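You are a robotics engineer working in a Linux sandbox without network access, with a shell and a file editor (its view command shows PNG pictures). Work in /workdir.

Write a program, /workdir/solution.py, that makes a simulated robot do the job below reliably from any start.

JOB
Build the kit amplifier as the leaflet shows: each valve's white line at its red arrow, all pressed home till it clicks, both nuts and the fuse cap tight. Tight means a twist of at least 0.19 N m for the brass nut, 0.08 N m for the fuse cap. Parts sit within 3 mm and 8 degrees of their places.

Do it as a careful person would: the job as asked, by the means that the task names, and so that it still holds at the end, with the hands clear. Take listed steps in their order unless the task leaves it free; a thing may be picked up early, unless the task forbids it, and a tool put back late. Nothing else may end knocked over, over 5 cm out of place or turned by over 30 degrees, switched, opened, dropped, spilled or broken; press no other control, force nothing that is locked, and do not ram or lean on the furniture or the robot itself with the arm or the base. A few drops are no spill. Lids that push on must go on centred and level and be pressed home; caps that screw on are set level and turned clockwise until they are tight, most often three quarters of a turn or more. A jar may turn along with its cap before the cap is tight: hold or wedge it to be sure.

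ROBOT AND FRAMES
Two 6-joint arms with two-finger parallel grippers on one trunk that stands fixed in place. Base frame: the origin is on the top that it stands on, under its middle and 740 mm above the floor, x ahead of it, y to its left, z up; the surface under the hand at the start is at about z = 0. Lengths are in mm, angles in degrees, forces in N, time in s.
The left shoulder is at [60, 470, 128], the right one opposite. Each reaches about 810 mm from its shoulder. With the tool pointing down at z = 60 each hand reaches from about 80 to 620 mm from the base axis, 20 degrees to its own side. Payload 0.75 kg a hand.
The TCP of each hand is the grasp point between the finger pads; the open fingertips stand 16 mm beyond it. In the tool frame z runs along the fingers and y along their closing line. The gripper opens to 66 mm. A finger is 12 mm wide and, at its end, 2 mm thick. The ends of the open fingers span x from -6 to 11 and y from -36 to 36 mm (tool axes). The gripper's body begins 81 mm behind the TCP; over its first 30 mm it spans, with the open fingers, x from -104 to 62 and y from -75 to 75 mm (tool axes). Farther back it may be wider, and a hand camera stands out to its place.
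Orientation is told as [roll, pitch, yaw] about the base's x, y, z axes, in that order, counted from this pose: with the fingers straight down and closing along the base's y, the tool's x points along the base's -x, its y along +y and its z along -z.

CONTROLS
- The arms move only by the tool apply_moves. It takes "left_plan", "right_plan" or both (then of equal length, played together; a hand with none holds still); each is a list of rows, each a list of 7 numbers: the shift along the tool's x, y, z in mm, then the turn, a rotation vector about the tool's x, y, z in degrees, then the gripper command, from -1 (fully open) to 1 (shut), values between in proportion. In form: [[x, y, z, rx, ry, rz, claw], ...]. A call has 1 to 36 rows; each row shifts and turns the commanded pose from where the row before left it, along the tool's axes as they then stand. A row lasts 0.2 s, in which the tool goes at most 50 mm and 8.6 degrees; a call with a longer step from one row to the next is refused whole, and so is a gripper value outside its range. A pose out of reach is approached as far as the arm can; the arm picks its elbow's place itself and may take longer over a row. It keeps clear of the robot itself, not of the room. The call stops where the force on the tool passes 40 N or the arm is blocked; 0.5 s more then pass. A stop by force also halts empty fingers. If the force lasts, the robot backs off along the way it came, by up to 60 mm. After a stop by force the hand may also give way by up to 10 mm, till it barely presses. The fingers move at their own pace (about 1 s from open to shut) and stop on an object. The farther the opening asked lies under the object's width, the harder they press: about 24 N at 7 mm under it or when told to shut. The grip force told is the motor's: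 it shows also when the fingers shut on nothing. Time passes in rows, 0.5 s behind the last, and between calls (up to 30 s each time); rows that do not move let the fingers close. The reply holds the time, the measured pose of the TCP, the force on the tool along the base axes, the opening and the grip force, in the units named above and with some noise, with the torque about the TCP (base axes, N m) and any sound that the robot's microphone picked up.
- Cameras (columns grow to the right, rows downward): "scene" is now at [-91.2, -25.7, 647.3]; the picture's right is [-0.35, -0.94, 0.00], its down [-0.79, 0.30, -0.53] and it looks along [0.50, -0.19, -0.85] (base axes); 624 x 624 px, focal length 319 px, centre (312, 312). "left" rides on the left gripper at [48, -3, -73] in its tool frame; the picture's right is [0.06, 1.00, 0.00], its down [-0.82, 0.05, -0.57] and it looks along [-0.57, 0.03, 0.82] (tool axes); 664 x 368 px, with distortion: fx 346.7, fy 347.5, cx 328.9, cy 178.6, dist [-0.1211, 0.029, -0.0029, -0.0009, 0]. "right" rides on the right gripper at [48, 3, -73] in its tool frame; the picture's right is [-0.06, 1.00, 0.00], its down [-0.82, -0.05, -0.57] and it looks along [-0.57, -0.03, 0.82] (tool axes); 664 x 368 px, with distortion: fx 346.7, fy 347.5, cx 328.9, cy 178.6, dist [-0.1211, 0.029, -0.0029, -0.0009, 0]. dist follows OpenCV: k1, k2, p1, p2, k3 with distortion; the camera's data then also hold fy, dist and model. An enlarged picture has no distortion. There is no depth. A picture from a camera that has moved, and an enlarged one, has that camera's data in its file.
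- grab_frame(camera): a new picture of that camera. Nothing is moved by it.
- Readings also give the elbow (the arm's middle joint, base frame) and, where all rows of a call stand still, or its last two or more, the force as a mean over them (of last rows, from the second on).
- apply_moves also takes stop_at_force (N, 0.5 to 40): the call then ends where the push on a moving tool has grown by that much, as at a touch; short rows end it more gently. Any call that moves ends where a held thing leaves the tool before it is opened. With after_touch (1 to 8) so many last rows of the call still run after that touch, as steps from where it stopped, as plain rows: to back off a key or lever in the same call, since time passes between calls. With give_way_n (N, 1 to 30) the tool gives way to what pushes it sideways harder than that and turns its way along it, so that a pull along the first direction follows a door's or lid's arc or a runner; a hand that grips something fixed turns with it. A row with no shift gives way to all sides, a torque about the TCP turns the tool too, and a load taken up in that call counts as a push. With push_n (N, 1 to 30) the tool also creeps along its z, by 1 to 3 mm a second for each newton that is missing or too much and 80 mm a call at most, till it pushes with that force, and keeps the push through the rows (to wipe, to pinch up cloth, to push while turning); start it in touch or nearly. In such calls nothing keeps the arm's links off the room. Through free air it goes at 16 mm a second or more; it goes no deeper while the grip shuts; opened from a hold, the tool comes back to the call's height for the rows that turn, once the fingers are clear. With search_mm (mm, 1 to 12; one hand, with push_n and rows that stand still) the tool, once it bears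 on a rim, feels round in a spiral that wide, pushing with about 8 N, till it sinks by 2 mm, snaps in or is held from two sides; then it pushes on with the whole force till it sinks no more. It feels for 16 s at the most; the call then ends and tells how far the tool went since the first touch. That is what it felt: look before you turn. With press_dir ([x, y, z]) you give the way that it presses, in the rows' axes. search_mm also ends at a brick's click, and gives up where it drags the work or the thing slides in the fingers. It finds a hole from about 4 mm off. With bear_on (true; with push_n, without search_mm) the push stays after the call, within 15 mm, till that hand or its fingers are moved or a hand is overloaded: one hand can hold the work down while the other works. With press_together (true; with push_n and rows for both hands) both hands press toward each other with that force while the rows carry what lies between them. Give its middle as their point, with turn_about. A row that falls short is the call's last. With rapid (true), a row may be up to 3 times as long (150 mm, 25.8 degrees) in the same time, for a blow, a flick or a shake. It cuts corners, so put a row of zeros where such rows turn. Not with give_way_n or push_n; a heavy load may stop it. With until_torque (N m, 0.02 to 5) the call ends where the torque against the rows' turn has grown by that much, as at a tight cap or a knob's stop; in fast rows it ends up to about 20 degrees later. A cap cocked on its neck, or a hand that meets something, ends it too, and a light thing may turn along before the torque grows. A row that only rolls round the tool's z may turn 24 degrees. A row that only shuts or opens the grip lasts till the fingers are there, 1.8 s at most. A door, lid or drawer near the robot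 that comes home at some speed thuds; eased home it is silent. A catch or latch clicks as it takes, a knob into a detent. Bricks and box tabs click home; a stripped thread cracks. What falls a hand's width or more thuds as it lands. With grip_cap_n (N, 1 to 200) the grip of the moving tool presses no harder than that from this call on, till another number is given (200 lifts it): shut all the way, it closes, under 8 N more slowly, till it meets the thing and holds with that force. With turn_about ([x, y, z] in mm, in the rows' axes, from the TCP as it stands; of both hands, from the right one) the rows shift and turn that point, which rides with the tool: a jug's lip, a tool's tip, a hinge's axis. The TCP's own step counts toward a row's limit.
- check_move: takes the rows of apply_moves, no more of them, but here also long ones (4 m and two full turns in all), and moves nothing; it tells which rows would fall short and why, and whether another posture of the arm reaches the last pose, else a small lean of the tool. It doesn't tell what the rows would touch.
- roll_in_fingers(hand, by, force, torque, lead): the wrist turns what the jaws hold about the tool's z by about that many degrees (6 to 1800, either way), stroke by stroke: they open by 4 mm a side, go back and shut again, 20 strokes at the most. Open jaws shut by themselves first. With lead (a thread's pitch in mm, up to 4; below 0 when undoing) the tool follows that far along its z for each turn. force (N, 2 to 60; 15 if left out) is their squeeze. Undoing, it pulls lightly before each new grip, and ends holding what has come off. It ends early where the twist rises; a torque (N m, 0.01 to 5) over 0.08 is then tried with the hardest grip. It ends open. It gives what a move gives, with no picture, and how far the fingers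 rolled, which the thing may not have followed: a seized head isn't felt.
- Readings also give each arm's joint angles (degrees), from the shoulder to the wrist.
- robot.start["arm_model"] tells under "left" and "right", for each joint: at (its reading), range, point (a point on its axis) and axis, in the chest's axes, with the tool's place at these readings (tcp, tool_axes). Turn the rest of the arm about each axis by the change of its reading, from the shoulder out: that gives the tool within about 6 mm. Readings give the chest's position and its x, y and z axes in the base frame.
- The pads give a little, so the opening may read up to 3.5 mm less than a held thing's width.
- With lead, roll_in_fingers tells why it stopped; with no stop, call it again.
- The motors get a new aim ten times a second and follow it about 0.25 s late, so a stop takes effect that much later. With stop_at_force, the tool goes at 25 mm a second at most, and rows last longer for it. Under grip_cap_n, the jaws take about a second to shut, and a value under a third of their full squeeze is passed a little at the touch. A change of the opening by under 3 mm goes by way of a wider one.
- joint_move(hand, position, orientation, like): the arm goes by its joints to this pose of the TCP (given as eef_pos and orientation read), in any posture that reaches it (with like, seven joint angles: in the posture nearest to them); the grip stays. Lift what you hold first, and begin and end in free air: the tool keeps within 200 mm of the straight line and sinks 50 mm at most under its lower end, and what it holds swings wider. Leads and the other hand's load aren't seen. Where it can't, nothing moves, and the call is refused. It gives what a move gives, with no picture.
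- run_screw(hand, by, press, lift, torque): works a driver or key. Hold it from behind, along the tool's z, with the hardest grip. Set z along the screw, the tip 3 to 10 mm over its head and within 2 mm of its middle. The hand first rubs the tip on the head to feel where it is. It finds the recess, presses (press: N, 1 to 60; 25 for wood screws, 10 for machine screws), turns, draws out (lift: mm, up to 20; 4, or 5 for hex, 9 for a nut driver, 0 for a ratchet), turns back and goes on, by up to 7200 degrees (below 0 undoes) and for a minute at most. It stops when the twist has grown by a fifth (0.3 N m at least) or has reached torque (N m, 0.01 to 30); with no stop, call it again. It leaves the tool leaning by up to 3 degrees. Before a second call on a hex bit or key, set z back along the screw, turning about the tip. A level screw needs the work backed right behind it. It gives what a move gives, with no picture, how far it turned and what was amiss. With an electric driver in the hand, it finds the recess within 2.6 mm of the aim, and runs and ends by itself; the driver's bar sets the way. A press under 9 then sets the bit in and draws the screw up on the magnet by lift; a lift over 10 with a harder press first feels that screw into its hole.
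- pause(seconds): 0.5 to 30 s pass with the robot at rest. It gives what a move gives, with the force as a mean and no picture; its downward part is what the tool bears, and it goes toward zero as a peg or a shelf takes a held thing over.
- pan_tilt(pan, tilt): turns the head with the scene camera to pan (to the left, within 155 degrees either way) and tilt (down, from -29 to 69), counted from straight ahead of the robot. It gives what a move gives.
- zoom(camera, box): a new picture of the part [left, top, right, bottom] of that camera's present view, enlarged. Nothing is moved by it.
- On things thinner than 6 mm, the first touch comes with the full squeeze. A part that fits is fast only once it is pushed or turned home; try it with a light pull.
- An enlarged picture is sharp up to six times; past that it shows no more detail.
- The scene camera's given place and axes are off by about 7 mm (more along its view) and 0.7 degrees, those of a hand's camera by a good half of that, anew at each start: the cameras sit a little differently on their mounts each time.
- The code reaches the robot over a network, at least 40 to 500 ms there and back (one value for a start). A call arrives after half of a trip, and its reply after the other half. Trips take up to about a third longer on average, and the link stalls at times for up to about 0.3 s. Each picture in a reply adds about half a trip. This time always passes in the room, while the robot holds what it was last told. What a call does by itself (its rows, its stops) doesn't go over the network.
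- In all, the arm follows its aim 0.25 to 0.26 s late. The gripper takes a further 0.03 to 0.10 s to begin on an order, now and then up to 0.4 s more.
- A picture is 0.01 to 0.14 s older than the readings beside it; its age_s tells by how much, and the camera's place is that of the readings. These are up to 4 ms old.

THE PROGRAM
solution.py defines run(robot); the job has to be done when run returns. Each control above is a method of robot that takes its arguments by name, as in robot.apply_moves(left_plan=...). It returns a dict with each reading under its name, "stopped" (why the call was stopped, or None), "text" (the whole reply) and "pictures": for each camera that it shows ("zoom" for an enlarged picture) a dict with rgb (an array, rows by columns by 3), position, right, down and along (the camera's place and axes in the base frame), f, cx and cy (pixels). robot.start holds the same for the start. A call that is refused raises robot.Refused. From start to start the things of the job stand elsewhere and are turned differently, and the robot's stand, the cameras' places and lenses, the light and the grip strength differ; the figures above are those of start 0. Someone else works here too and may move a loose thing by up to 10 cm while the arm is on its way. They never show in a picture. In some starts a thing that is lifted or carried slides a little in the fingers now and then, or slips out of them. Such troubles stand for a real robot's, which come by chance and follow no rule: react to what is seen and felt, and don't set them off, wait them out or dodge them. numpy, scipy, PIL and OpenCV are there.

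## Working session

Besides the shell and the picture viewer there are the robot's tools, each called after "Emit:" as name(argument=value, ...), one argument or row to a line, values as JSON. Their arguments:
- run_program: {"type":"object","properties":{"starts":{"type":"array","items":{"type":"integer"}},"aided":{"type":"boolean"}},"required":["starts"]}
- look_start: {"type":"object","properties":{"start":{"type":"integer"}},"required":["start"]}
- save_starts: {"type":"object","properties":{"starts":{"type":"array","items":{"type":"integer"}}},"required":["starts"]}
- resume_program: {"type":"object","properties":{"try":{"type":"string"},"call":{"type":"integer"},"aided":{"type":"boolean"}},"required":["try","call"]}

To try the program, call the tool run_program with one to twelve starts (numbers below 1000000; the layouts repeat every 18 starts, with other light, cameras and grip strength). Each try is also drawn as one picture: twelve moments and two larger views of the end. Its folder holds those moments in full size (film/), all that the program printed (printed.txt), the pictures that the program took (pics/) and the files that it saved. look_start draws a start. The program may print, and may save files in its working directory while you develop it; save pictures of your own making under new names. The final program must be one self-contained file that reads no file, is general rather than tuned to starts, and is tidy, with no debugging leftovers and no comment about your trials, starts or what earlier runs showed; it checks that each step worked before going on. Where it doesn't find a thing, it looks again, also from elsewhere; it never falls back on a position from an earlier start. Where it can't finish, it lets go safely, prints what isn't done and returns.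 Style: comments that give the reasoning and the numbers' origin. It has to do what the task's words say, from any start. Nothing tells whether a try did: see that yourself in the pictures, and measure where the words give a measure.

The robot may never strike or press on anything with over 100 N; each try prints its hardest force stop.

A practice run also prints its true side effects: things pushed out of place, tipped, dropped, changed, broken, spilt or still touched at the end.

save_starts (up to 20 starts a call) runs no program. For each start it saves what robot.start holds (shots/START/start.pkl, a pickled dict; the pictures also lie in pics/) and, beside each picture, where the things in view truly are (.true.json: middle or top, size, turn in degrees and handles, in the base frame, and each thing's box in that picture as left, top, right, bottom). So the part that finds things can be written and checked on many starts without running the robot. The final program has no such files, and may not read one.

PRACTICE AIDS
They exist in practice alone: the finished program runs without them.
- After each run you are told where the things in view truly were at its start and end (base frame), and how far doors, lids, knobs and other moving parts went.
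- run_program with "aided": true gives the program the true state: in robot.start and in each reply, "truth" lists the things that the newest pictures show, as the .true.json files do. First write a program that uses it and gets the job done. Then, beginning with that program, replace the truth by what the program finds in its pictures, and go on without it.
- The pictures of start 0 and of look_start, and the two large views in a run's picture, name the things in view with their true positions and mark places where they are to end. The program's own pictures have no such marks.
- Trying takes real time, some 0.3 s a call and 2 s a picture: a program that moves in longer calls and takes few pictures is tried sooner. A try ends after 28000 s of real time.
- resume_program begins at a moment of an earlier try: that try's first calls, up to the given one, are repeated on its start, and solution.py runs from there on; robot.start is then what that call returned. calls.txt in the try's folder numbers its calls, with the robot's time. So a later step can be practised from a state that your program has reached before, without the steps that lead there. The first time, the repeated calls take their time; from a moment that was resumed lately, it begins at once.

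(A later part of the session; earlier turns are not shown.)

```bash
cd /workdir; cat src/38_finding.py
```

```text
# ---------------------------------------------------------------------------------------------
# Finding things in a picture
# ---------------------------------------------------------------------------------------------

def seen_outline(shape, solids=()):
    """A shape's outline as Fit asks for it, less what the solids hide."""
    def outline(view, pose):
        rows = shape.outline(put(inverse(pose), view.eye))
        shown = unhidden(np.column_stack([put(pose, rows[:, :3]), rows]), view.eye, solids)
        return shown[:, 3:]
    return outline


def table_spots(view, zone, spacing, height=0.0):
    """Points of a grid over a zone (x, x, y, y) whose surroundings the view shows."""
    x, y = np.meshgrid(*[np.arange(low + spacing / 2, high + spacing / 2, spacing)
                         for low, high in (zone[:2], zone[2:])])
    spots = np.stack([x.ravel(), y.ravel(), 0 * x.ravel() + height], 1)
    around = spots[:, None] + arc(0, 0, 0, 0.4 * spacing, 6)[:, :3]
    return spots[view.shows(view.project(around)).any(1)]


def matches(edges, shape, attitudes, zone, spacing, least):
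    """Poses of a shape that score at least so much, the best first.

    An attitude is a pose but for its place on the table. Perspective changes the outline little
    within a cell of the grid, so there it is only slid about.
    """
    view, found = edges.view, []
    cells = table_spots(view, zone, spacing, put(attitudes[0], shape.middle)[2])
    cells = [cell for cell in cells if edges.busy(cell, 0.6 * spacing + shape.middle[2])]
    for attitude in attitudes:
        middle = put(attitude, shape.middle)
        for cell in cells:
            spot = np.array([*cell[:2], middle[2]])
            pose = shift(*(spot - middle)) @ attitude
            outline = shape.outline(put(inverse(pose), view.eye))
            score, offset = edges.best(moved(pose, outline[::len(outline) // 150 + 1]), 0.62 * spacing * view.scale(spot))
            if score > least:
                there = view.on_level(view.project(spot) + offset, middle[2])
                found.append((score, shift(*(there - spot)) @ pose))
    return [pose for _, pose in sorted(found, key=lambda entry: -entry[0])]


def distinct(poses, shape, count, apart, turned=180):
    """The first so many poses, less each that is much like one before it."""
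    kept, middles, axes = [], np.zeros((0, 3)), np.zeros((0, 3))
    for pose in poses:
        middle = put(pose, shape.middle)
        alike = (length(middles - middle) < apart) & (axes @ pose[:3, 2] >= np.cos(np.radians(turned)))
        if len(kept) < count and not alike.any():
            kept.append(pose)
            middles, axes = np.vstack([middles, middle]), np.vstack([axes, pose[:3, 2]])
    return kept


def likeness(views, shape, pose, solids=()):
    """How well the views show a shape at a pose: 0.5 to 0.9 if it is there, else under 0.45.

    That is its edges' mean score, less up to 0.4 for wrong colours. A glimpse counts less.
    """
    scores, misses = [], [0.0]
    for view in views:
        scores.append(agreement(view, moved(pose, seen_outline(shape, solids)(view, pose))))
        for points, colour in shape.painted(put(inverse(pose), view.eye)):
            pixels = view.project(unhidden(put(pose, points), view.eye, solids))
            pixels = pixels[view.shows(pixels)]
            if len(pixels) > 3:
                red, green, blue = np.log(view.sample(pixels, view.rgb) + 6.0).T
                tints = np.stack([red - green, blue - green, (red + green + blue) / 3], 1)
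                off = abs(tints - np.clip(tints, *np.transpose(colour))) @ (1.5, 1.5, 0.4)
                misses.append(np.percentile(off, 40))
                if colour in PLAIN:
                    misses.append(max(np.median(view.sample(pixels, view.slopes)) - 3, 0) / 15)
    scores = np.concatenate(scores)
    whole = len(shape.outline(put(inverse(pose), views[0].eye)))
    return scores.sum() / max(len(scores), 0.4 * whole, 25) - min(sum(misses), 0.4)


def find_furniture(views, shape, yaws, zone, others):
    """The pose of a large thing that stands flat, not where the others do; None if there is none."""
    def best(guesses):
        poses = [Fit(views, seen_outline(shape), guess, (8, 8, 0.01, 0.01, 0.01, 5), (8, 5, 3, 2)).pose
                 for guess in guesses]
        return max(((likeness(views, shape, pose), pose) for pose in poses), key=lambda entry: entry[0])

    edges = EdgeMap(views[0].without(others), max(3 * views[0].scale(300 * EX), 1.5))
    spacing = 100 - 0.5 * shape.middle[2]  # A tall thing's outline changes sooner with its place.
    guesses = matches(edges, shape, [turn(2, yaw) for yaw in yaws], zone, spacing, 0.03)[:20]
    if guesses:
        # Lines that run side by side can hold a fit in the wrong place, so it is shaken once.
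        pose = best(guesses)[1]
        score, pose = best([pose @ shift(x) @ turn(2, yaw) for x in (-6, 0, 6) for yaw in (-3, 0, 3)])
        if score > 0.55:
            return pose
    return None


def table_end(view):
    """The y at which the table's wood ends on the right, or goes out of sight. The wood has
    log(red / blue) over 0.4, walls under 0.15."""
    x, y = np.meshgrid(np.arange(250, 660, 10), np.arange(-560, -900, -3))
    pixels = view.project(np.stack([x, y, 0 * x], -1))
    red, _, blue = np.log(view.sample(pixels, view.rgb) + 6.0).T
    wooden = ((red - blue > 0.27).T & view.shows(pixels)).sum(1) > 5
    return min(y[wooden, 0], default=0)


def rested(kind, pose, eye, supports):
    """One picture tells distance poorly: slides a pose along the line of sight till it lies as
    low as it can without sinking into anything."""
    sight = unit(put(pose, kind.middle) - eye)
    poses = np.array([shift(*(far * sight)) @ pose for far in np.arange(-30, 30, 0.5)])
    sunk = np.maximum(-clearances(supports, poses, kind.points), 0)
    return poses[(poses[:, 2, 3] + 3 * sunk + 100 * (sunk > 4)).argmin()]


def tipped(kind):
    """Attitudes of a part that has fallen: flat, propped on something, or on its head."""
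    attitudes = [turn(2, yaw) @ turn(1, tilt) for tilt in ((90, 65) if kind.height > 50 else (90,))
                 for yaw in np.arange(0, 360, 10 if kind.height > 30 else 20)]
    if kind in (TRANSFORMER, NUT, CAPACITOR, FUSE_CAP, KNOB):
        attitudes.append(turn(1, 180))
    return [lifted(pose, -put(pose, kind.points)[:, 2].min()) for pose in attitudes]


class Part:
    """A part, where it is, and whether its line or pointer is known to follow that pose."""

    def __init__(self, kind, pose, score=0.0):
        self.kind, self.pose, self.score = kind, pose, score
        self.marked = self.laid_out = self.strained = self.clicked = self.reseated = False
        self.place, self.seat, self.turned = None, None, 0.0

    @property
    def centre(self):
        return put(self.pose, self.kind.middle)

    @property
    def solid(self):
        return self.kind.solid(self.pose)

    @property
    def upright(self):
        return lean(self.pose) < 12

    def overlaps(self, other):
        return any(b.solid.gap(put(a.pose, a.kind.points * (0.5, 0.5, 1)))[12:-12].min() < -1
                   for a, b in ((self, other), (other, self)))


# How far a rough match may be off, along and about the part's own axes.
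STANDING, FALLEN = (4, 4, 0.01, 0.01, 0.01, 0.01), (6, 6, 6, 8, 8, 0.01)


def in_the_way(solids, view, kind, pose):
    """The solids that may hide some of a part."""
    middle = put(pose, kind.middle)
    return [solid for solid in solids if solid.gap([middle])[0] > 0
            and (solid.low < np.maximum(middle + kind.height, view.eye)).all()
            and (solid.high > np.minimum(middle - kind.height, view.eye)).all()]


def sighting(views, kind, pose, spread, solids):
    """A part fitted to the views from a rough pose, and scored."""
    hiding = in_the_way(solids, views[0], kind, pose)
    reaches = max(views[0].scale(pose[:3, 3]) / 1.7, 1) * np.array([4, 3, 2, 2])
    pose = Fit(views, seen_outline(kind, hiding), pose, spread, reaches).pose
    return Part(kind, pose, likeness(views, kind, pose, hiding))


def recognised(view, kind, pose, spread, solids, reach):
    """A part that should be within reach mm of a pose, fitted from there and from the best match."""
    middle, scale = put(pose, kind.middle), view.scale(put(pose, kind.middle))
    outline = seen_outline(kind, in_the_way(solids, view, kind, pose))(view, pose)
    guesses = [pose]
    if len(outline):
        offset = EdgeMap(view, 0.8 * scale).best(moved(pose, outline), reach * scale)[1]
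        guesses.append(shift(*(view.on_level(view.project(middle) + offset, middle[2]) - middle)) @ pose)
    return max((sighting([view], kind, guess, spread, solids) for guess in guesses),
               key=lambda part: part.score)


def regripped(view, kind, pose, pads, spread, solids):
    """Fits of a held part that has slid down, or tipped about the pads' x or y, each with what it
    has to score more than an unmoved fit to be believed."""
    scale, tall, hold = view.scale(put(pose, kind.middle)), kind.height > 40, inverse(pads) @ pose
    edges, guesses = EdgeMap(view, 0.8 * scale), []
    for slide, swing, roll in itertools.product(range(-3, 19, 3), range(-12, 13, 3 if tall else 12),
                                                (-4, 0, 4) if tall else (0,)):
        guess = lifted(pads, -slide) @ turn(1, swing) @ turn(0, roll) @ hold
        outline, middle = moved(guess, kind.outline(put(inverse(guess), view.eye))), put(guess, kind.middle)
        outline = outline[view.shows(view.project(outline[:, :3]))]
        if len(outline) > 10:
            score, offset = edges.best(outline, 2 * scale)
            aside = view.on_level(view.project(middle) + offset, middle[2]) - middle
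            doubt = 0.08 + 0.004 * (abs(slide) + abs(swing) + abs(roll))
            guesses.append((score - doubt, doubt, shift(*aside) @ guess))
    return [(sighting([view], kind, guess, spread, solids), doubt)
            for _, doubt, guess in sorted(guesses, key=lambda entry: -entry[0])[:8]]


def shaken(views, part, solids):
    """The best fit round about a fallen part's: its many like edges can hold a fit awry."""
    kind = part.kind
    for _ in range(2):
        about = part.pose @ shift(*kind.middle)
        shakes = np.vstack([np.diag([0, 0, 4, 6, 8, 0])[2:5] * sign for sign in (-1, 1)])
        part = max([part] + [sighting(views, kind, about @ twist(x) @ shift(*-kind.middle), FALLEN,
                                      solids) for x in shakes], key=lambda part: part.score)
    return part


def stands_out(view, pose):
    """Whether a lying fuse's white body is lighter than what is on both sides of it, as the long
    edges of the racks are not."""
    aside = unit(np.cross(pose[:3, 2], view.eye - pose[:3, 3]))
    body = put(pose, np.outer(range(9, 24, 2), EZ))
    tones = [np.median(view.sample(view.project(body + k * aside)).min(-1)) for k in (-6.5, 0, 6.5)]
    return tones[1] > max(tones[::2]) + 15


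def find_parts(views, wanted, zone, supports, racks, known, level=0.0):
    """The parts that views show in a zone at a level, no more of a kind than wanted says.

    supports are the solids of the furniture, racks the racks with their poses, and known the
    parts that are accounted for. What stands clearly is taken first; the kinds that are still
    missing then are sought in every attitude, among the edges that nothing explains.
    """
    def standing(kind):
        poses = matches(edges, kind, [shift(z=level)], zone, spacing, 0.12)
        holes = [pose @ shift(0, y, z) for rack, pose in racks
                 for y, _, z, kinds in rack.holes if kind in kinds]
        parts = [sighting(views, kind, pose, STANDING, solids())
                 for pose in distinct(poses, kind, 10, 3)]
        return [part for part in parts if clearances(supports, [part.pose], kind.points) > -6] + [
            sighting(views, kind, pose, STANDING, solids()) for pose in holes
            if zone[0] < pose[0, 3] < zone[1] and zone[2] < pose[1, 3] < zone[3]]

    def fallen(kind):
        poses = matches(edges, kind, [lifted(pose, level) for pose in tipped(kind)], zone,
                        2 * spacing, 0.05)
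        poses = sorted(poses, key=lambda pose: kind is FUSE and not stands_out(view, pose))
        parts = [sighting(views, kind, pose, FALLEN, solids()) for pose in distinct(poses, kind, 50, 6, 8)]
        for part in sorted(parts, key=lambda part: -part.score + doubt(part))[:5]:
            part = shaken(views, part, solids())
            if len(views) == 1:
                part.pose = rested(kind, part.pose, view.eye, supports)
            if clearances(supports, [part.pose], kind.points) > -4:
                yield part

    def doubt(part):
        """Squat parts seldom fall over, and their few edges fit in many places."""
        if part.kind is FUSE:
            return 0.1 if stands_out(view, part.pose) else 0.42
        return 0.25 * (part.kind.height < 50)

    def merit(part):
        """A part that neither stands nor lies needs something to lean on."""
        kind, unpropped = part.kind, False
        if 12 < abs(lean(part.pose) - 90) < 78:
            middle = put(part.pose, kind.points[abs(kind.points[:, 2] / kind.height - 0.6) < 0.3])
            unpropped = min(solid.gap(middle).min() for solid in solids()) > 4
        return part.score if part.upright else part.score - doubt(part) - 0.15 * unpropped

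    def take(parts, least):
        for part in sorted(parts, key=merit, reverse=True):
            kind = part.kind
            if (merit(part) > least and kind in missing()
                    and not any(part.overlaps(other) for other in known + found)):
                # Edges that a part just taken explains or hides no longer count for this one.
                hiding = in_the_way(solids(), view, kind, part.pose)
                part.score = min(part.score, likeness(views, kind, part.pose, hiding) + 0.1)
                if merit(part) > least:
                    found.append(part)

    def missing():
        return [kind for kind in wanted if sum(part.kind is kind for part in found) < wanted[kind]]

    def solids():
        return supports + [part.solid for part in known + found]

    view, found = views[0], []
    ground = view.on_level(view.centre, level)
    scale, spacing = view.scale(ground), min(length(ground - view.eye) / 14, 45)
    view = view.without([solid for solid in supports if solid.high[2] > level + 20])
    edges = EdgeMap(view, 1.1 * scale)
    take([part for kind in missing() for part in standing(kind)], 0.6)
    if missing():
        edges = EdgeMap(view.without([part.solid for part in known + found]), 1.5 * scale)
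        take([part for kind in missing() for part in standing(kind)], 0.52)
        take([part for kind in missing() for part in (*standing(kind), *fallen(kind))], 0.42)
    return found


# A valve's white line runs up its base: the base's radius, and the heights between which to look.
BASES = {RECTIFIER: (16.2, 13, 26), POWER_VALVE: (16.2, 13, 26), SMALL_VALVE: (10.5, 8, 11.3)}
DEGREES = np.arange(360)


def ridges(view, rings, width):
    """For each degree round some rings, how much lighter it is than both its sides."""
    tone = np.median(view.sample(view.project(rings)).min(-1), 0)
    tone = np.mean([np.roll(tone, k) for k in range(-int(width / 4), int(width / 4) + 1)], 0)
    sides = np.roll(tone, int(width)), np.roll(tone, -int(width))
    return tone - np.maximum(*sides), tone - np.minimum(*sides)


def peak(values, near, span):
    """The middle of the hump of some values by degree that lies within a span of a degree."""
    around = near + np.arange(-span, span + 1)
    values = np.nan_to_num(values[around % 360])
    weights = np.maximum(values - 0.4 * values.max(), 0) + 1e-9
    return weights @ around / weights.sum()


def line_contrast(view, kind, pose):
    """How clearly a white line of 2.2 mm shows at each degree round a valve; NaN where unseen."""
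    radius, low, high = BASES[kind]
    rings = np.array([moved(pose, arc(0, 0, z, radius, 360, -0.5, 359.5))[:, :3]
                      for z in np.linspace(low, high, 5)])
    facing = heading(put(inverse(pose), view.eye))
    seen = (abs(wrap(DEGREES - facing)) < 58) & view.shows(view.project(rings)).all(0)
    return np.where(seen, ridges(view, rings, np.degrees(2.2 / radius))[0], np.nan)


def pointer_turn(view, pose):
    """How far a knob's black pointer lies from the +y of its pose; None if it doesn't show."""
    rings = np.array([moved(pose, arc(0, 0, KNOB.height, r, 360, -0.5, 359.5))[:, :3]
                      for r in np.linspace(6, 10, 5)])
    darkness = -ridges(view, rings, 18)[1]
    return wrap(peak(darkness, darkness.argmax(), 15) - 90) if darkness.max() > 25 else None


def agreed_line(contrasts):
    """The degree at which all views that have it in sight show a line (None if there is none),
    and whether two of them do. The line's contrast is 40 and more, the grain's under 10."""
    nearby = np.fmax.reduce([np.roll(contrasts, k, 1) for k in range(-4, 5)]) + 0 * contrasts
    least = np.nan_to_num(np.fmin.reduce(nearby))
    best = least.argmax()
    if least[best] < 14:
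        return None, False
    seeing = contrasts[np.isfinite(contrasts[:, best])]
    return np.mean([peak(view, best, 14) for view in seeing]), len(seeing) > 1
```

```bash
cd /workdir; cat src/35_parts.py; cat tmp/ed.py; cat dev/hooks.py; cat dev/only.py
```

```text
# ---------------------------------------------------------------------------------------------
# The parts. Each is round about its z axis, which runs from its foot to its top. A valve's white
# line faces its -y and a knob's pointer its +y, so that when seated they have the chassis's axes.
# ---------------------------------------------------------------------------------------------

class Kind:
    """What a kind of part looks like.

    profile: (radius, height) from the foot up. rings: the circles that show as edges.
    opaque: drums (radius, foot, top) that hide what is behind them.
    paints: bands (radius, height, radius, height) with their colour.
    dome: the profile of the mirror inside a valve's top.
    """

    def __init__(self, name, count, profile, rings, opaque, paints, dome=()):
        self.name, self.count, self.paints = name, count, paints
        self.profile = np.array(profile, float)
        self.radius, self.height = self.profile.max(0)
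        self.middle, self.outlines = self.height / 2 * EZ, {}
        spacing = np.clip(self.height / 30, 1.5, 2.5)
        self.opaque = [Solid(shift(z=foot + 0.2), top - foot - 0.4, r - 0.4)
                       for r, foot, top in opaque]
        self.rings = np.vstack([arc(0, 0, z, r, int(6.3 * r / spacing) + 2) for r, z in rings])
        sides, bends = [], []
        for line in filter(len, (profile, dome)):
            line = np.array([(0, line[0][1]), *line, (0, line[-1][1])], float)
            ways = unit(np.diff(line, axis=0))
            sides += [stroke((*a, 0), (*b, 0), int(length(b - a) / spacing + 0.7))[:, [0, 1, 3, 4]]
                      for a, b in zip(line, line[1:]) if b[1] > a[1]]
            for (r, z), below, above in zip(line[1:], ways, ways[1:]):
                if (r, z) not in rings and below[0] * above[1] > below[1] * above[0]:
                    rows = arc(0, 0, z, r, int(6.3 * r / spacing) + 2)
                    normals = [way[1] * unit(rows[:, :3] * (1, 1, 0)) - way[0] * EZ
                               for way in (below, above)]
                    bends.append(np.hstack([rows, *normals]))
        self.sides, self.bends = np.vstack(sides), np.vstack(bends + [np.zeros((0, 12))])
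        self.points = np.vstack([arc(0, 0, z, np.interp(z, *self.profile.T[::-1]), 12)[:, :3]
                                 for z in np.linspace(0, self.height, int(self.height / 7) + 2)])

    def outline(self, eye):
        """The edges seen from a point in the part's frame. Those from 2 degrees and a tenth of
        the distance away are as good, and the part is round, so each is worked out only once."""
        way = eye - self.middle
        key = round(heading((length(way[:2]), way[2])) / 2), round(10 * np.log(length(way)))
        if key not in self.outlines:
            self.outlines[key] = self.edges_from(
                self.middle + put(turn(1, -2 * key[0]), np.exp(key[1] / 10) * EX))
        return moved(turn(2, heading(way)), self.outlines[key])

    def edges_from(self, eye):
        sight = eye - self.bends[:, :3]
        grazed = (sight * self.bends[:, 6:9]).sum(1) * (sight * self.bends[:, 9:]).sum(1) < 0
        edges = [self.rings, self.bends[grazed, :6]]
        # A side is seen edge-on where its normal stands square to the line of sight.
        r, z, outward, upward = self.sides.T
        cosine = (r + outward / upward * (eye[2] - z)) / max(length(eye[:2]), 1e-6)
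        for sign in (-1, 1):
            a = np.arctan2(eye[1], eye[0]) + sign * np.arccos(np.clip(cosine, -1, 1))
            c, s = np.cos(a), np.sin(a)
            edges.append(np.stack([r * c, r * s, z, outward * c, outward * s, upward], 1)
                         [abs(cosine) < 0.97])
        edges = np.vstack(edges)
        # Foreshortened edges keep a fitting share of their samples, spread by the golden ratio.
        share = length(np.cross(edges[:, 3:], unit(eye - edges[:, :3])))
        return unhidden(edges[np.arange(len(edges)) * 0.618 % 1 < share], eye, self.opaque)

    def solid(self, pose):
        return Solid(pose, self.height, self.radius)

    def painted(self, eye):
        """For each paint, points of it that face the eye."""
        for (r0, z0, r1, z1), colour in self.paints:
            points = np.vstack([arc(0, 0, z0 + k * (z1 - z0), r0 + k * (r1 - r0), 24)[:, :3]
                                for k in (0.2, 0.5, 0.8)])
            normals = unit(points * (1, 1, 0)) * (z1 - z0) - EZ * (r1 - r0)
            # Seen at a slant, bare metal mirrors what is round it.
            facing = (unit(normals) * unit(eye - points)).sum(1) > (0.45 if colour is COPPER else 0.2)
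            yield unhidden(points[facing], eye, self.opaque), colour


# A colour is a range of log(red / green), log(blue / green) and log(brightness), wide enough for
# sun and shade and for the cameras' colour casts.
DARK = (-0.35, 0.4), (-0.5, 0.3), (0, 4.2)
SLATE = (-0.2, 0.1), (-0.1, 0.18), (3.2, 4.8)
WHITE = (-0.18, 0.16), (-0.18, 0.12), (4.3, 6)
CREAM = (-0.13, 0.12), (-0.24, 0.02), (4.85, 6)
PALE = (-0.18, 0.3), (-0.45, 0.12), (4.2, 6)
GOLD = (-0.05, 0.33), (-1.15, -0.6), (3.8, 5.6)
COPPER = (0.45, 0.8), (-1.25, -0.45), (3.4, 4.8)
RED = (0.8, 2), (-0.55, 0.3), (2.8, 4.8)
BRICK = (0.45, 2), (-0.4, 0.3), (2.8, 4.8)
BLUE = (-0.8, 0.1), (0.25, 0.8), (3.3, 5.1)
WOOD = (0.05, 0.32), (-0.5, -0.1), (4, 5.4)
PLAIN = SLATE, CREAM, GOLD, BLUE

TRANSFORMER = Kind("transformer", 2, [(27.5, 0), (27.5, 41.5), (25.5, 44)],
                   [(27.5, 0), (27.5, 7.8), (27.5, 14), (26.5, 43), (3.3, 44)], [(27.5, 0, 42)],
                   [((27.5, 16, 27.5, 40), DARK), ((24, 44, 6, 44), SLATE)])
NUT = Kind("brass nut", 2, [(7.8, 0), (7.8, 4), (12.5, 4), (12.5, 13)],
           [(12.5, 4), (12.5, 13), (3, 13)], [(12.5, 4, 13)], [((11.5, 13, 4, 13), GOLD), ((8.5, 4, 11.5, 4), GOLD)])
CAPACITOR = Kind("capacitor", 2, [(8, 0), (8, 8), (14, 8), (14, 58)],
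                 [(14, 8), (14, 13.2), (14, 16.4), (14, 58), (11.5, 58)], [(14, 8, 58)],
                 [((14, 20, 14, 55), BLUE), ((10, 58, 1, 58), WHITE)])
RECTIFIER = Kind("rectifier valve", 1,
                 [(9.3, 0), (9.3, 10), (16, 10), (16, 28.5), (13.5, 28.5), (18.3, 63), (13, 82),
                  (12.7, 94), (10, 98), (3, 102)],
                 [(16, 10), (16, 28.5), (11.6, 38), (11.6, 81.5), (11, 92.5)],
                 [(16, 10, 28.5), (6, 38, 81), (11.6, 81, 82), (11, 92.5, 95.5), (8, 95, 98)],
                 [((16, 12, 16, 27), BRICK)],
                 [(11, 92.5), (9.8, 96), (3.5, 99)])
POWER_VALVE = Kind("power valve", 2,
                   [(9.3, 0), (9.3, 10), (16, 10), (16, 28.3), (14.6, 28.3), (14.6, 83), (12.5, 90),
                    (4, 95)],
                   [(16, 10), (16, 28.3), (11.9, 37), (11.9, 76.3), (11.2, 85.5)],
                   [(16, 10, 28.3), (6, 37, 76), (11.9, 75.8, 76.8), (11.2, 85.5, 88), (8, 88, 91)],
                   [((16, 12, 16, 27), DARK)],
                   [(11.2, 85.5), (9, 89.5), (3, 92)])
SMALL_VALVE = Kind("small valve", 2,
                   [(5.6, 0), (5.6, 7), (10.3, 7), (10.4, 49), (7.5, 54.5), (2, 57)],
                   [(10.3, 7), (10.2, 12), (8.4, 18), (8.4, 44.7), (8.2, 46.8)],
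                   [(10.2, 7, 12), (4.5, 18, 44), (8.4, 44.2, 45.2), (8.2, 46.8, 50), (6, 50, 52.5)],
                   [((10.2, 7.5, 10.2, 11.5), DARK)],
                   [(8.2, 46.8), (7.4, 50.5), (2, 53.7)])
SHIELD = Kind("valve shield", 2, [(14.1, 0), (14.1, 48)],
              [(14.1, 0), (14.1, 10.5), (14.1, 37.7), (14.1, 48), (12, 48)], [(14.1, 0, 48)],
              [((14.1, 12, 14.1, 47), COPPER), ((14.1, 48, 12, 48), COPPER)])
FUSE = Kind("fuse", 1, [(3.1, 0), (3.1, 32)], [(3.1, 26.3), (3.1, 32), (3.1, 5.5), (3.1, 0)], [(3.1, 0, 32)],
            [((3, 15, 3, 26), WHITE)])
FUSE_CAP = Kind("fuse cap", 1, [(11, 0), (11, 30)], [(11, 0), (11, 30)], [(11, 0, 30)],
                [((11, 3, 11, 27), DARK), ((10, 30, 1, 30), SLATE)])
JEWEL = Kind("lamp lens", 1, [(9, 0), (9, 11), (4, 17)], [(9, 0), (9, 11)], [(9, 0, 11), (6, 11, 14)],
             [((8.5, 11.5, 4, 17), RED), ((9, 1, 9, 10), RED)])
KNOB = Kind("pointer knob", 2, [(14, 0), (13.3, 16.5), (11.5, 18.7)], [(14, 0), (12.5, 17.7)],
            [(13.4, 0, 17)], [((11, 18.7, 2, 18.7), CREAM), ((14, 1, 13.4, 16), PALE)])
KINDS = [TRANSFORMER, NUT, CAPACITOR, RECTIFIER, SMALL_VALVE, SHIELD, POWER_VALVE, FUSE, FUSE_CAP,
         JEWEL, KNOB]
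def sub(p,a,b):
    s=open(p).read(); assert s.count(a)==1,(p,a,s.count(a)); open(p,'w').write(s.replace(a,b))
def span(p,a,b,new):
    s=open(p).read(); i=s.index(a); j=s.index(b,i) if b else len(s); open(p,'w').write(s[:i]+new+s[j:])
G,ED,CH,P,FU,FI,A,R,B,PL,H,J=['/workdir/src/%s.py'%n for n in '10_geometry 20_edges 30_chassis 35_parts 37_furniture 38_finding 40_arm 50_room 60_bench 70_plan 75_handling 80_job'.split()]
import pickle, time, traceback, sys, os, inspect
np.set_printoptions(precision=1, suppress=True, linewidth=220)
START=int(os.getcwd().split('start')[-1]) if 'start' in os.path.basename(os.getcwd()) else -1
LOG=open('log.txt','w')
def log(*a): print('%6.1f'%SPY.t,'#%d'%SPY.n,*a,file=LOG,flush=True)
TN={TRANSFORMER:'output transformer',CAPACITOR:'plug-in capacitor'}
class Spy:
    """dev only: logs every call"""
    def __init__(s, robot):
        s._r=robot; s.start=robot.start; s.Refused=robot.Refused; s.log=[]; s.n=0; s.truth=robot.start.get('truth') or []; s.t=0; s.pics=[]; s.bench=None
    def __getattr__(s, name):
        def call(**kw):
            try: r=getattr(s._r,name)(**kw)
            except s.Refused as e: log('REFUSED',name,str(e)[:200]); raise
            s.n+=1; s.t=r.get('t',s.t)
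            if r.get('pictures'): s.truth=r.get('truth') or []
            s.log.append(dict(n=s.n,name=name,kw=kw,by=[f.f_code.co_name for f in frames()][:7],r={k:v for k,v in r.items() if k not in('pictures','truth','text')}))
            extra=[l.split('; the commanded')[0] for l in r['text'].split('\n') if not l.startswith(('t:','left_','right_','chest','head pan','left joints','right joints','taken')) and 'it has an f' not in l and l.strip()]
            extra=[l for l in extra if not l.startswith('stops so far')]
            if extra and name not in('grab_frame','zoom') and 'every row' not in extra[0]: log('      [%s]'%name,' | '.join(extra))
            return r
        return call
def frames():
    f=sys._getframe(2)
    while f: yield f; f=f.f_back
def true_of(kind,near):
    c=[t for t in SPY.truth if t['name']==TN.get(kind,kind.name)]
    t=min(c,key=lambda t:length(np.array(t['centre'])-near),default=None)
    return t if t and length(np.array(t['centre'])-near)<120 else None
def world():
    """true frame -> my frame, by the chassis"""
    c=[t for t in SPY.truth if 'chassis' in t['name']]
    if c: SPY.W=SPY.bench.chassis@inverse(shift(*c[0]['centre'][:2])@turn(2,c[0]['yaw']))
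    return getattr(SPY,'W',np.eye(4))
def vs_truth(kind,pose):
    W=world(); c=put(pose,kind.middle); t=true_of(kind,put(inverse(W),c))
    if not t: return 'no truth'
    return 'true-mine %s yaw %.0f tilt %s z %s'%(put(W,t['centre'])-c,wrap(t['yaw']+heading(W[:,0])-heading(pose[:,0])),t.get('tilt'),t.get('foot_top_z'))
def hook(cls,name,before=None,after=None):
    f=getattr(cls,name)
    def g(self,*a,**k):
        x=before(self,*a,**k) if before else None
        r=f(self,*a,**k)
        if after: after(self,r,x,*a,**k)
        return r
    g.__code__=g.__code__.replace(co_name='_'); setattr(cls,name,g)
def keep_view(b,v,x,pic,cam):
    by=[f.f_code.co_name for f in frames() if f.f_code.co_name not in('_','look','close_look')]
    SPY.pics.append(dict(n=SPY.n,t=SPY.t,p={**{k:q for k,q in pic.items() if k!='rgb'},'png':cv2.imencode('.webp',pic['rgb'],[cv2.IMWRITE_WEBP_QUALITY,95])[1]},cam=cam,pose=v.pose,tag=by[0],by=by[:4],chassis=b.chassis,tool={a.name:(a.pose,a.width) for a in b.arms},truth=SPY.truth,
        parts=[(KINDS.index(p.kind),p.pose,p in b.mounted) for p in b.parts()]))
hook(Bench,'view',after=keep_view)
def looked(h,r,x,part,pose,spread,reach,camera=None):
    v,seen=r; p=SPY.pics[-1]; p.update(kind=KINDS.index(part.kind),guess=pose,spread=spread,seen=seen.pose,score=seen.score)
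    d=untwist(inverse(h.arm.pose)@seen.pose@shift(*part.kind.middle))[:3]-untwist(inverse(h.arm.pose)@pose@shift(*part.kind.middle))[:3]
    log('   look',p['tag'],'%.2f'%seen.score,'moved(tool)',d,'turn %.1f'%angle(pose[:3,2],seen.pose[:3,2]),'w',h.arm.width,vs_truth(part.kind,seen.pose))
hook(Handler,'close_look',after=looked)
hook(Bench,'fit_chassis',before=lambda b,*a,**k:b.chassis,after=lambda b,f,x,v,*a,**k:log('   chassis',v.camera,'sup %.2f hits %d'%(f.support,f.hits),untwist(inverse(x)@f.pose),'' if f.sound else 'UNSOUND',a,k.get('learn','')))
hook(Handler,'pick',before=lambda h,p,g,o:log('PICK',p.kind.name,h.arm.name,'at',p.centre,'lean %.0f'%lean(p.pose),'tilt %.0f'%angle(g[:3,2],-EZ),'open',o,'score %.2f'%p.score))
hook(Handler,'set_down',before=lambda h,p:(log('SET DOWN',p[:3,3]),h.arm.load)[1],after=lambda h,r,p,pose:h.close_look(p,p.pose,ENLARGED*np.array([6,6,.5,.2,.2,.1]),8) if EXTRA else None)
def mounted(h,r,p,place):
    if not r: return log('   SWUNG')
    h.bench.parts(); log('   mounted',vs_truth(p.kind,p.pose),'likeness %.2f'%likeness([LASTVIEW[0]],p.kind,p.pose,h.bench.solids(p)))
LASTVIEW=[None]; hook(Bench,'look',after=lambda b,v,x,*a,**k:LASTVIEW.__setitem__(0,v))
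hook(Handler,'mount',before=lambda h,pl:(log('MOUNT',pl.kind.name,pl.seat[:2,3]),h.arm.load)[1],after=mounted)
SEAT=[None]
def state(a,tag):
    r=a.reply; n=a.name
    log('    ',tag,untwist(inverse(SEAT[0])@a.pose@a.hold) if a.load and SEAT[0] is not None else '','F',r.get(n+'_mean force',r[n+'_wrist_force']),r[n+'_moment'],'w',a.width,'' if a.synced else 'unsynced')
hook(Handler,'insert',before=lambda h,s,pl,m:SEAT.__setitem__(0,s),after=lambda h,r,x,s,pl,m:(log('   inserted',r,h.arm.sounds[-3:],'tool lean %.0f'%angle(h.arm.pose[:3,2],-EZ)),SEAT.__setitem__(0,None)))
DIP=[None]
def settled(a,r,x,goal,within,point=(0,0,0),way=EZ):
    m=put(a.pose,point)-put(goal,point); DIP[0]=m-way*m[2]/way[2]
hook(Arm,'settle',after=settled)
hook(Arm,'dip',before=lambda a,*x,**k:SPY.n,after=lambda a,r,n,*x,**k:state(a,'dip(%d) %.1f miss %s'%(SPY.n-n,r,DIP[0][:2])))
hook(Handler,'wring',after=lambda h,r,x,p:state(h.arm,'wring'))
hook(Arm,'nudge_down',after=lambda a,r,x,d:state(a,'nudge %.1f'%d))
hook(Handler,'check_hold',before=lambda h:h.arm.hold,after=lambda h,r,x:log('   hold',untwist(h.arm.hold@inverse(x)),vs_truth(h.arm.load.kind,h.held)) if h.arm.hold is not x else None)
hook(Handler,'lower',after=lambda h,r,x,p,ht,st:state(h.arm,'lower %.0f'%ht))
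hook(Arm,'press',after=lambda a,r,x,f,*aa,**k:state(a,'press %d %s'%(f,k or '')))
hook(Handler,'find_line',after=lambda h,r,x:log('   line',h.arm.load.marked))
_agreed=agreed_line
def agreed_line(c):
    r=_agreed(c); log('     contrast max %.0f at %d ->'%(np.nanmax(c[-1]),np.nanargmax(c[-1])) if np.isfinite(c[-1]).any() else 'nan',r); return r
hook(Handler,'press_home',before=lambda h,p,g:log('PRESS HOME',p.kind.name,h.arm.name),after=lambda h,r,x,p,g:log('   pressed %.1f'%r,h.arm.sounds[-3:]))
WINDS=[]
hook(Arm,'wind',after=lambda a,r,x,c:WINDS.append(r))
def stroked(h,r,x,p,g,span,tq):
    log('    stroke from %d gone %d aim %.2f'%(p.turned,r[0],tq),'w %.1f->%.1f'%(x[1],h.arm.width),'g',h.arm.reply[h.arm.name+'_gripper_force'],'drift',(h.arm.pose@inverse(g)-x[0])[:3,3],' '.join('%d'%round(100*w) for w in WINDS)); WINDS.clear()
hook(Handler,'stroke',before=lambda h,p,g,*a:(h.arm.pose@inverse(g),h.arm.width),after=stroked)
hook(Arm,'permits',after=lambda a,r,x,*p:None if r and len(p)==2 else log('    permits',r,'r %.0f z %.0f lean %.0f'%(length((p[-2][:3,3]-a.shoulder)[:2]),p[-2][2,3],angle(p[-2][:3,2],-EZ))))
hook(Handler,'tighten',before=lambda h,p,g,s,o:log('TIGHTEN',p.kind.name,h.arm.name,'span',s,'open',o,'tilt %.0f'%angle(g[:3,2],-EZ)),after=lambda h,r,x,p,*a:(h.bench.parts(),h.bench.look(h.arm.name),log('   tightened',vs_truth(p.kind,p.pose))) if EXTRA else None)
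hook(Bench,'survey',before=lambda b:log('SURVEY'),after=lambda b,r,x:log('   missing',[k.name for k in b.missing()],'racks',len(b.racks),'leaflets',len(b.leaflets),'fallen',[p.kind.name for p in b.loose if not p.upright],'min score %.2f'%min([p.score for p in b.loose]+[1])))
hook(Bench,'search',before=lambda b,k:log('SEARCH',k.name))
hook(Job,'recover',before=lambda j,s:log('RECOVER'))
def snapshot():
    b=SPY.bench
    if b is None or b.mosaic is None: return
    st=dict(x=b.calibration.x,anchor=b.calibration.anchor,wall=b.wall,racks=[(RACKS.index(r),p) for r,p in b.racks],leaflets=b.leaflets,
        parts=[(KINDS.index(p.kind),p.pose,p in b.mounted,p.marked) for p in b.parts()],arms=[(a.q,a.width,a.hold,b.parts().index(a.load) if a.load in b.parts() else None) for a in b.arms])
    pickle.dump(st,open('state%d.pkl'%SPY.n,'wb'))
def _tr(self,*a):
    snapshot()
    log('TROUBLE',*a,[f.f_code.co_name for f in frames() if f.f_code.co_name!='_'][:5])
Trouble.__init__=_tr
hook(Bench,'__init__',after=lambda b,r,x,robot:setattr(SPY,'bench',b))
EXTRA=False; ONLY={}
_steps=steps
def steps():
    return [s for i,s in enumerate(_steps()) if i in ONLY.get(START,range(99))]
_run=run
def run(robot):
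    global SPY
    SPY=Spy(robot); T=time.time(); C=time.process_time()
    try: _run(SPY)
    except Exception: traceback.print_exc(file=sys.stdout); traceback.print_exc(file=LOG)
    try:
        b=SPY.bench; b.look('scene',put(b.chassis,rectangle(-150,150,-95,95,80,30)[:,:3]),30)
        for p in b.mounted: log('END',p.kind.name,vs_truth(p.kind,b.chassis@p.seat))
    except Exception: traceback.print_exc(file=LOG)
    pickle.dump(SPY.log,open('calls.pkl','wb')); pickle.dump(SPY.pics,open('pics.pkl','wb')); import resource; print('real %.0f cpu %.0f sim %.0f calls %d began %s rss %d'%(time.time()-T,time.process_time()-C,SPY.t,SPY.n,time.strftime('%H:%M',time.gmtime(T)),resource.getrusage(resource.RUSAGE_SELF).ru_maxrss//1024))
ONLY={90:[2],91:[2],96:[2],100:[2],97:[2],109:[7,8],114:[7],115:[7],117:[7],121:[7],108:[4,5],123:[4,5]}
DROP={114:25,115:25,117:-25,121:25}
_mount=Handler.mount
def dropping(h,place):
    if START in DROP and place.kind is FUSE:
        tilt=DROP.pop(START); b,a=h.bench,h.arm
        spot=Planner(b,FUSE).likely_spots(40,a.pose[:3,3],(a,inverse(a.hold)[None,None]))[0][0]
        yaw=heading(spot[:3,3]-a.shoulder)
        b.travel(a,pointing_down(spot[:3,3]+42*EZ,yaw+40*(START%3-1),tilt)); a.jaws(24); log('DROPPED at',spot[:3,3]); raise Trouble('dropped on purpose')
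    return _mount(h,place)
Handler.mount=dropping
```

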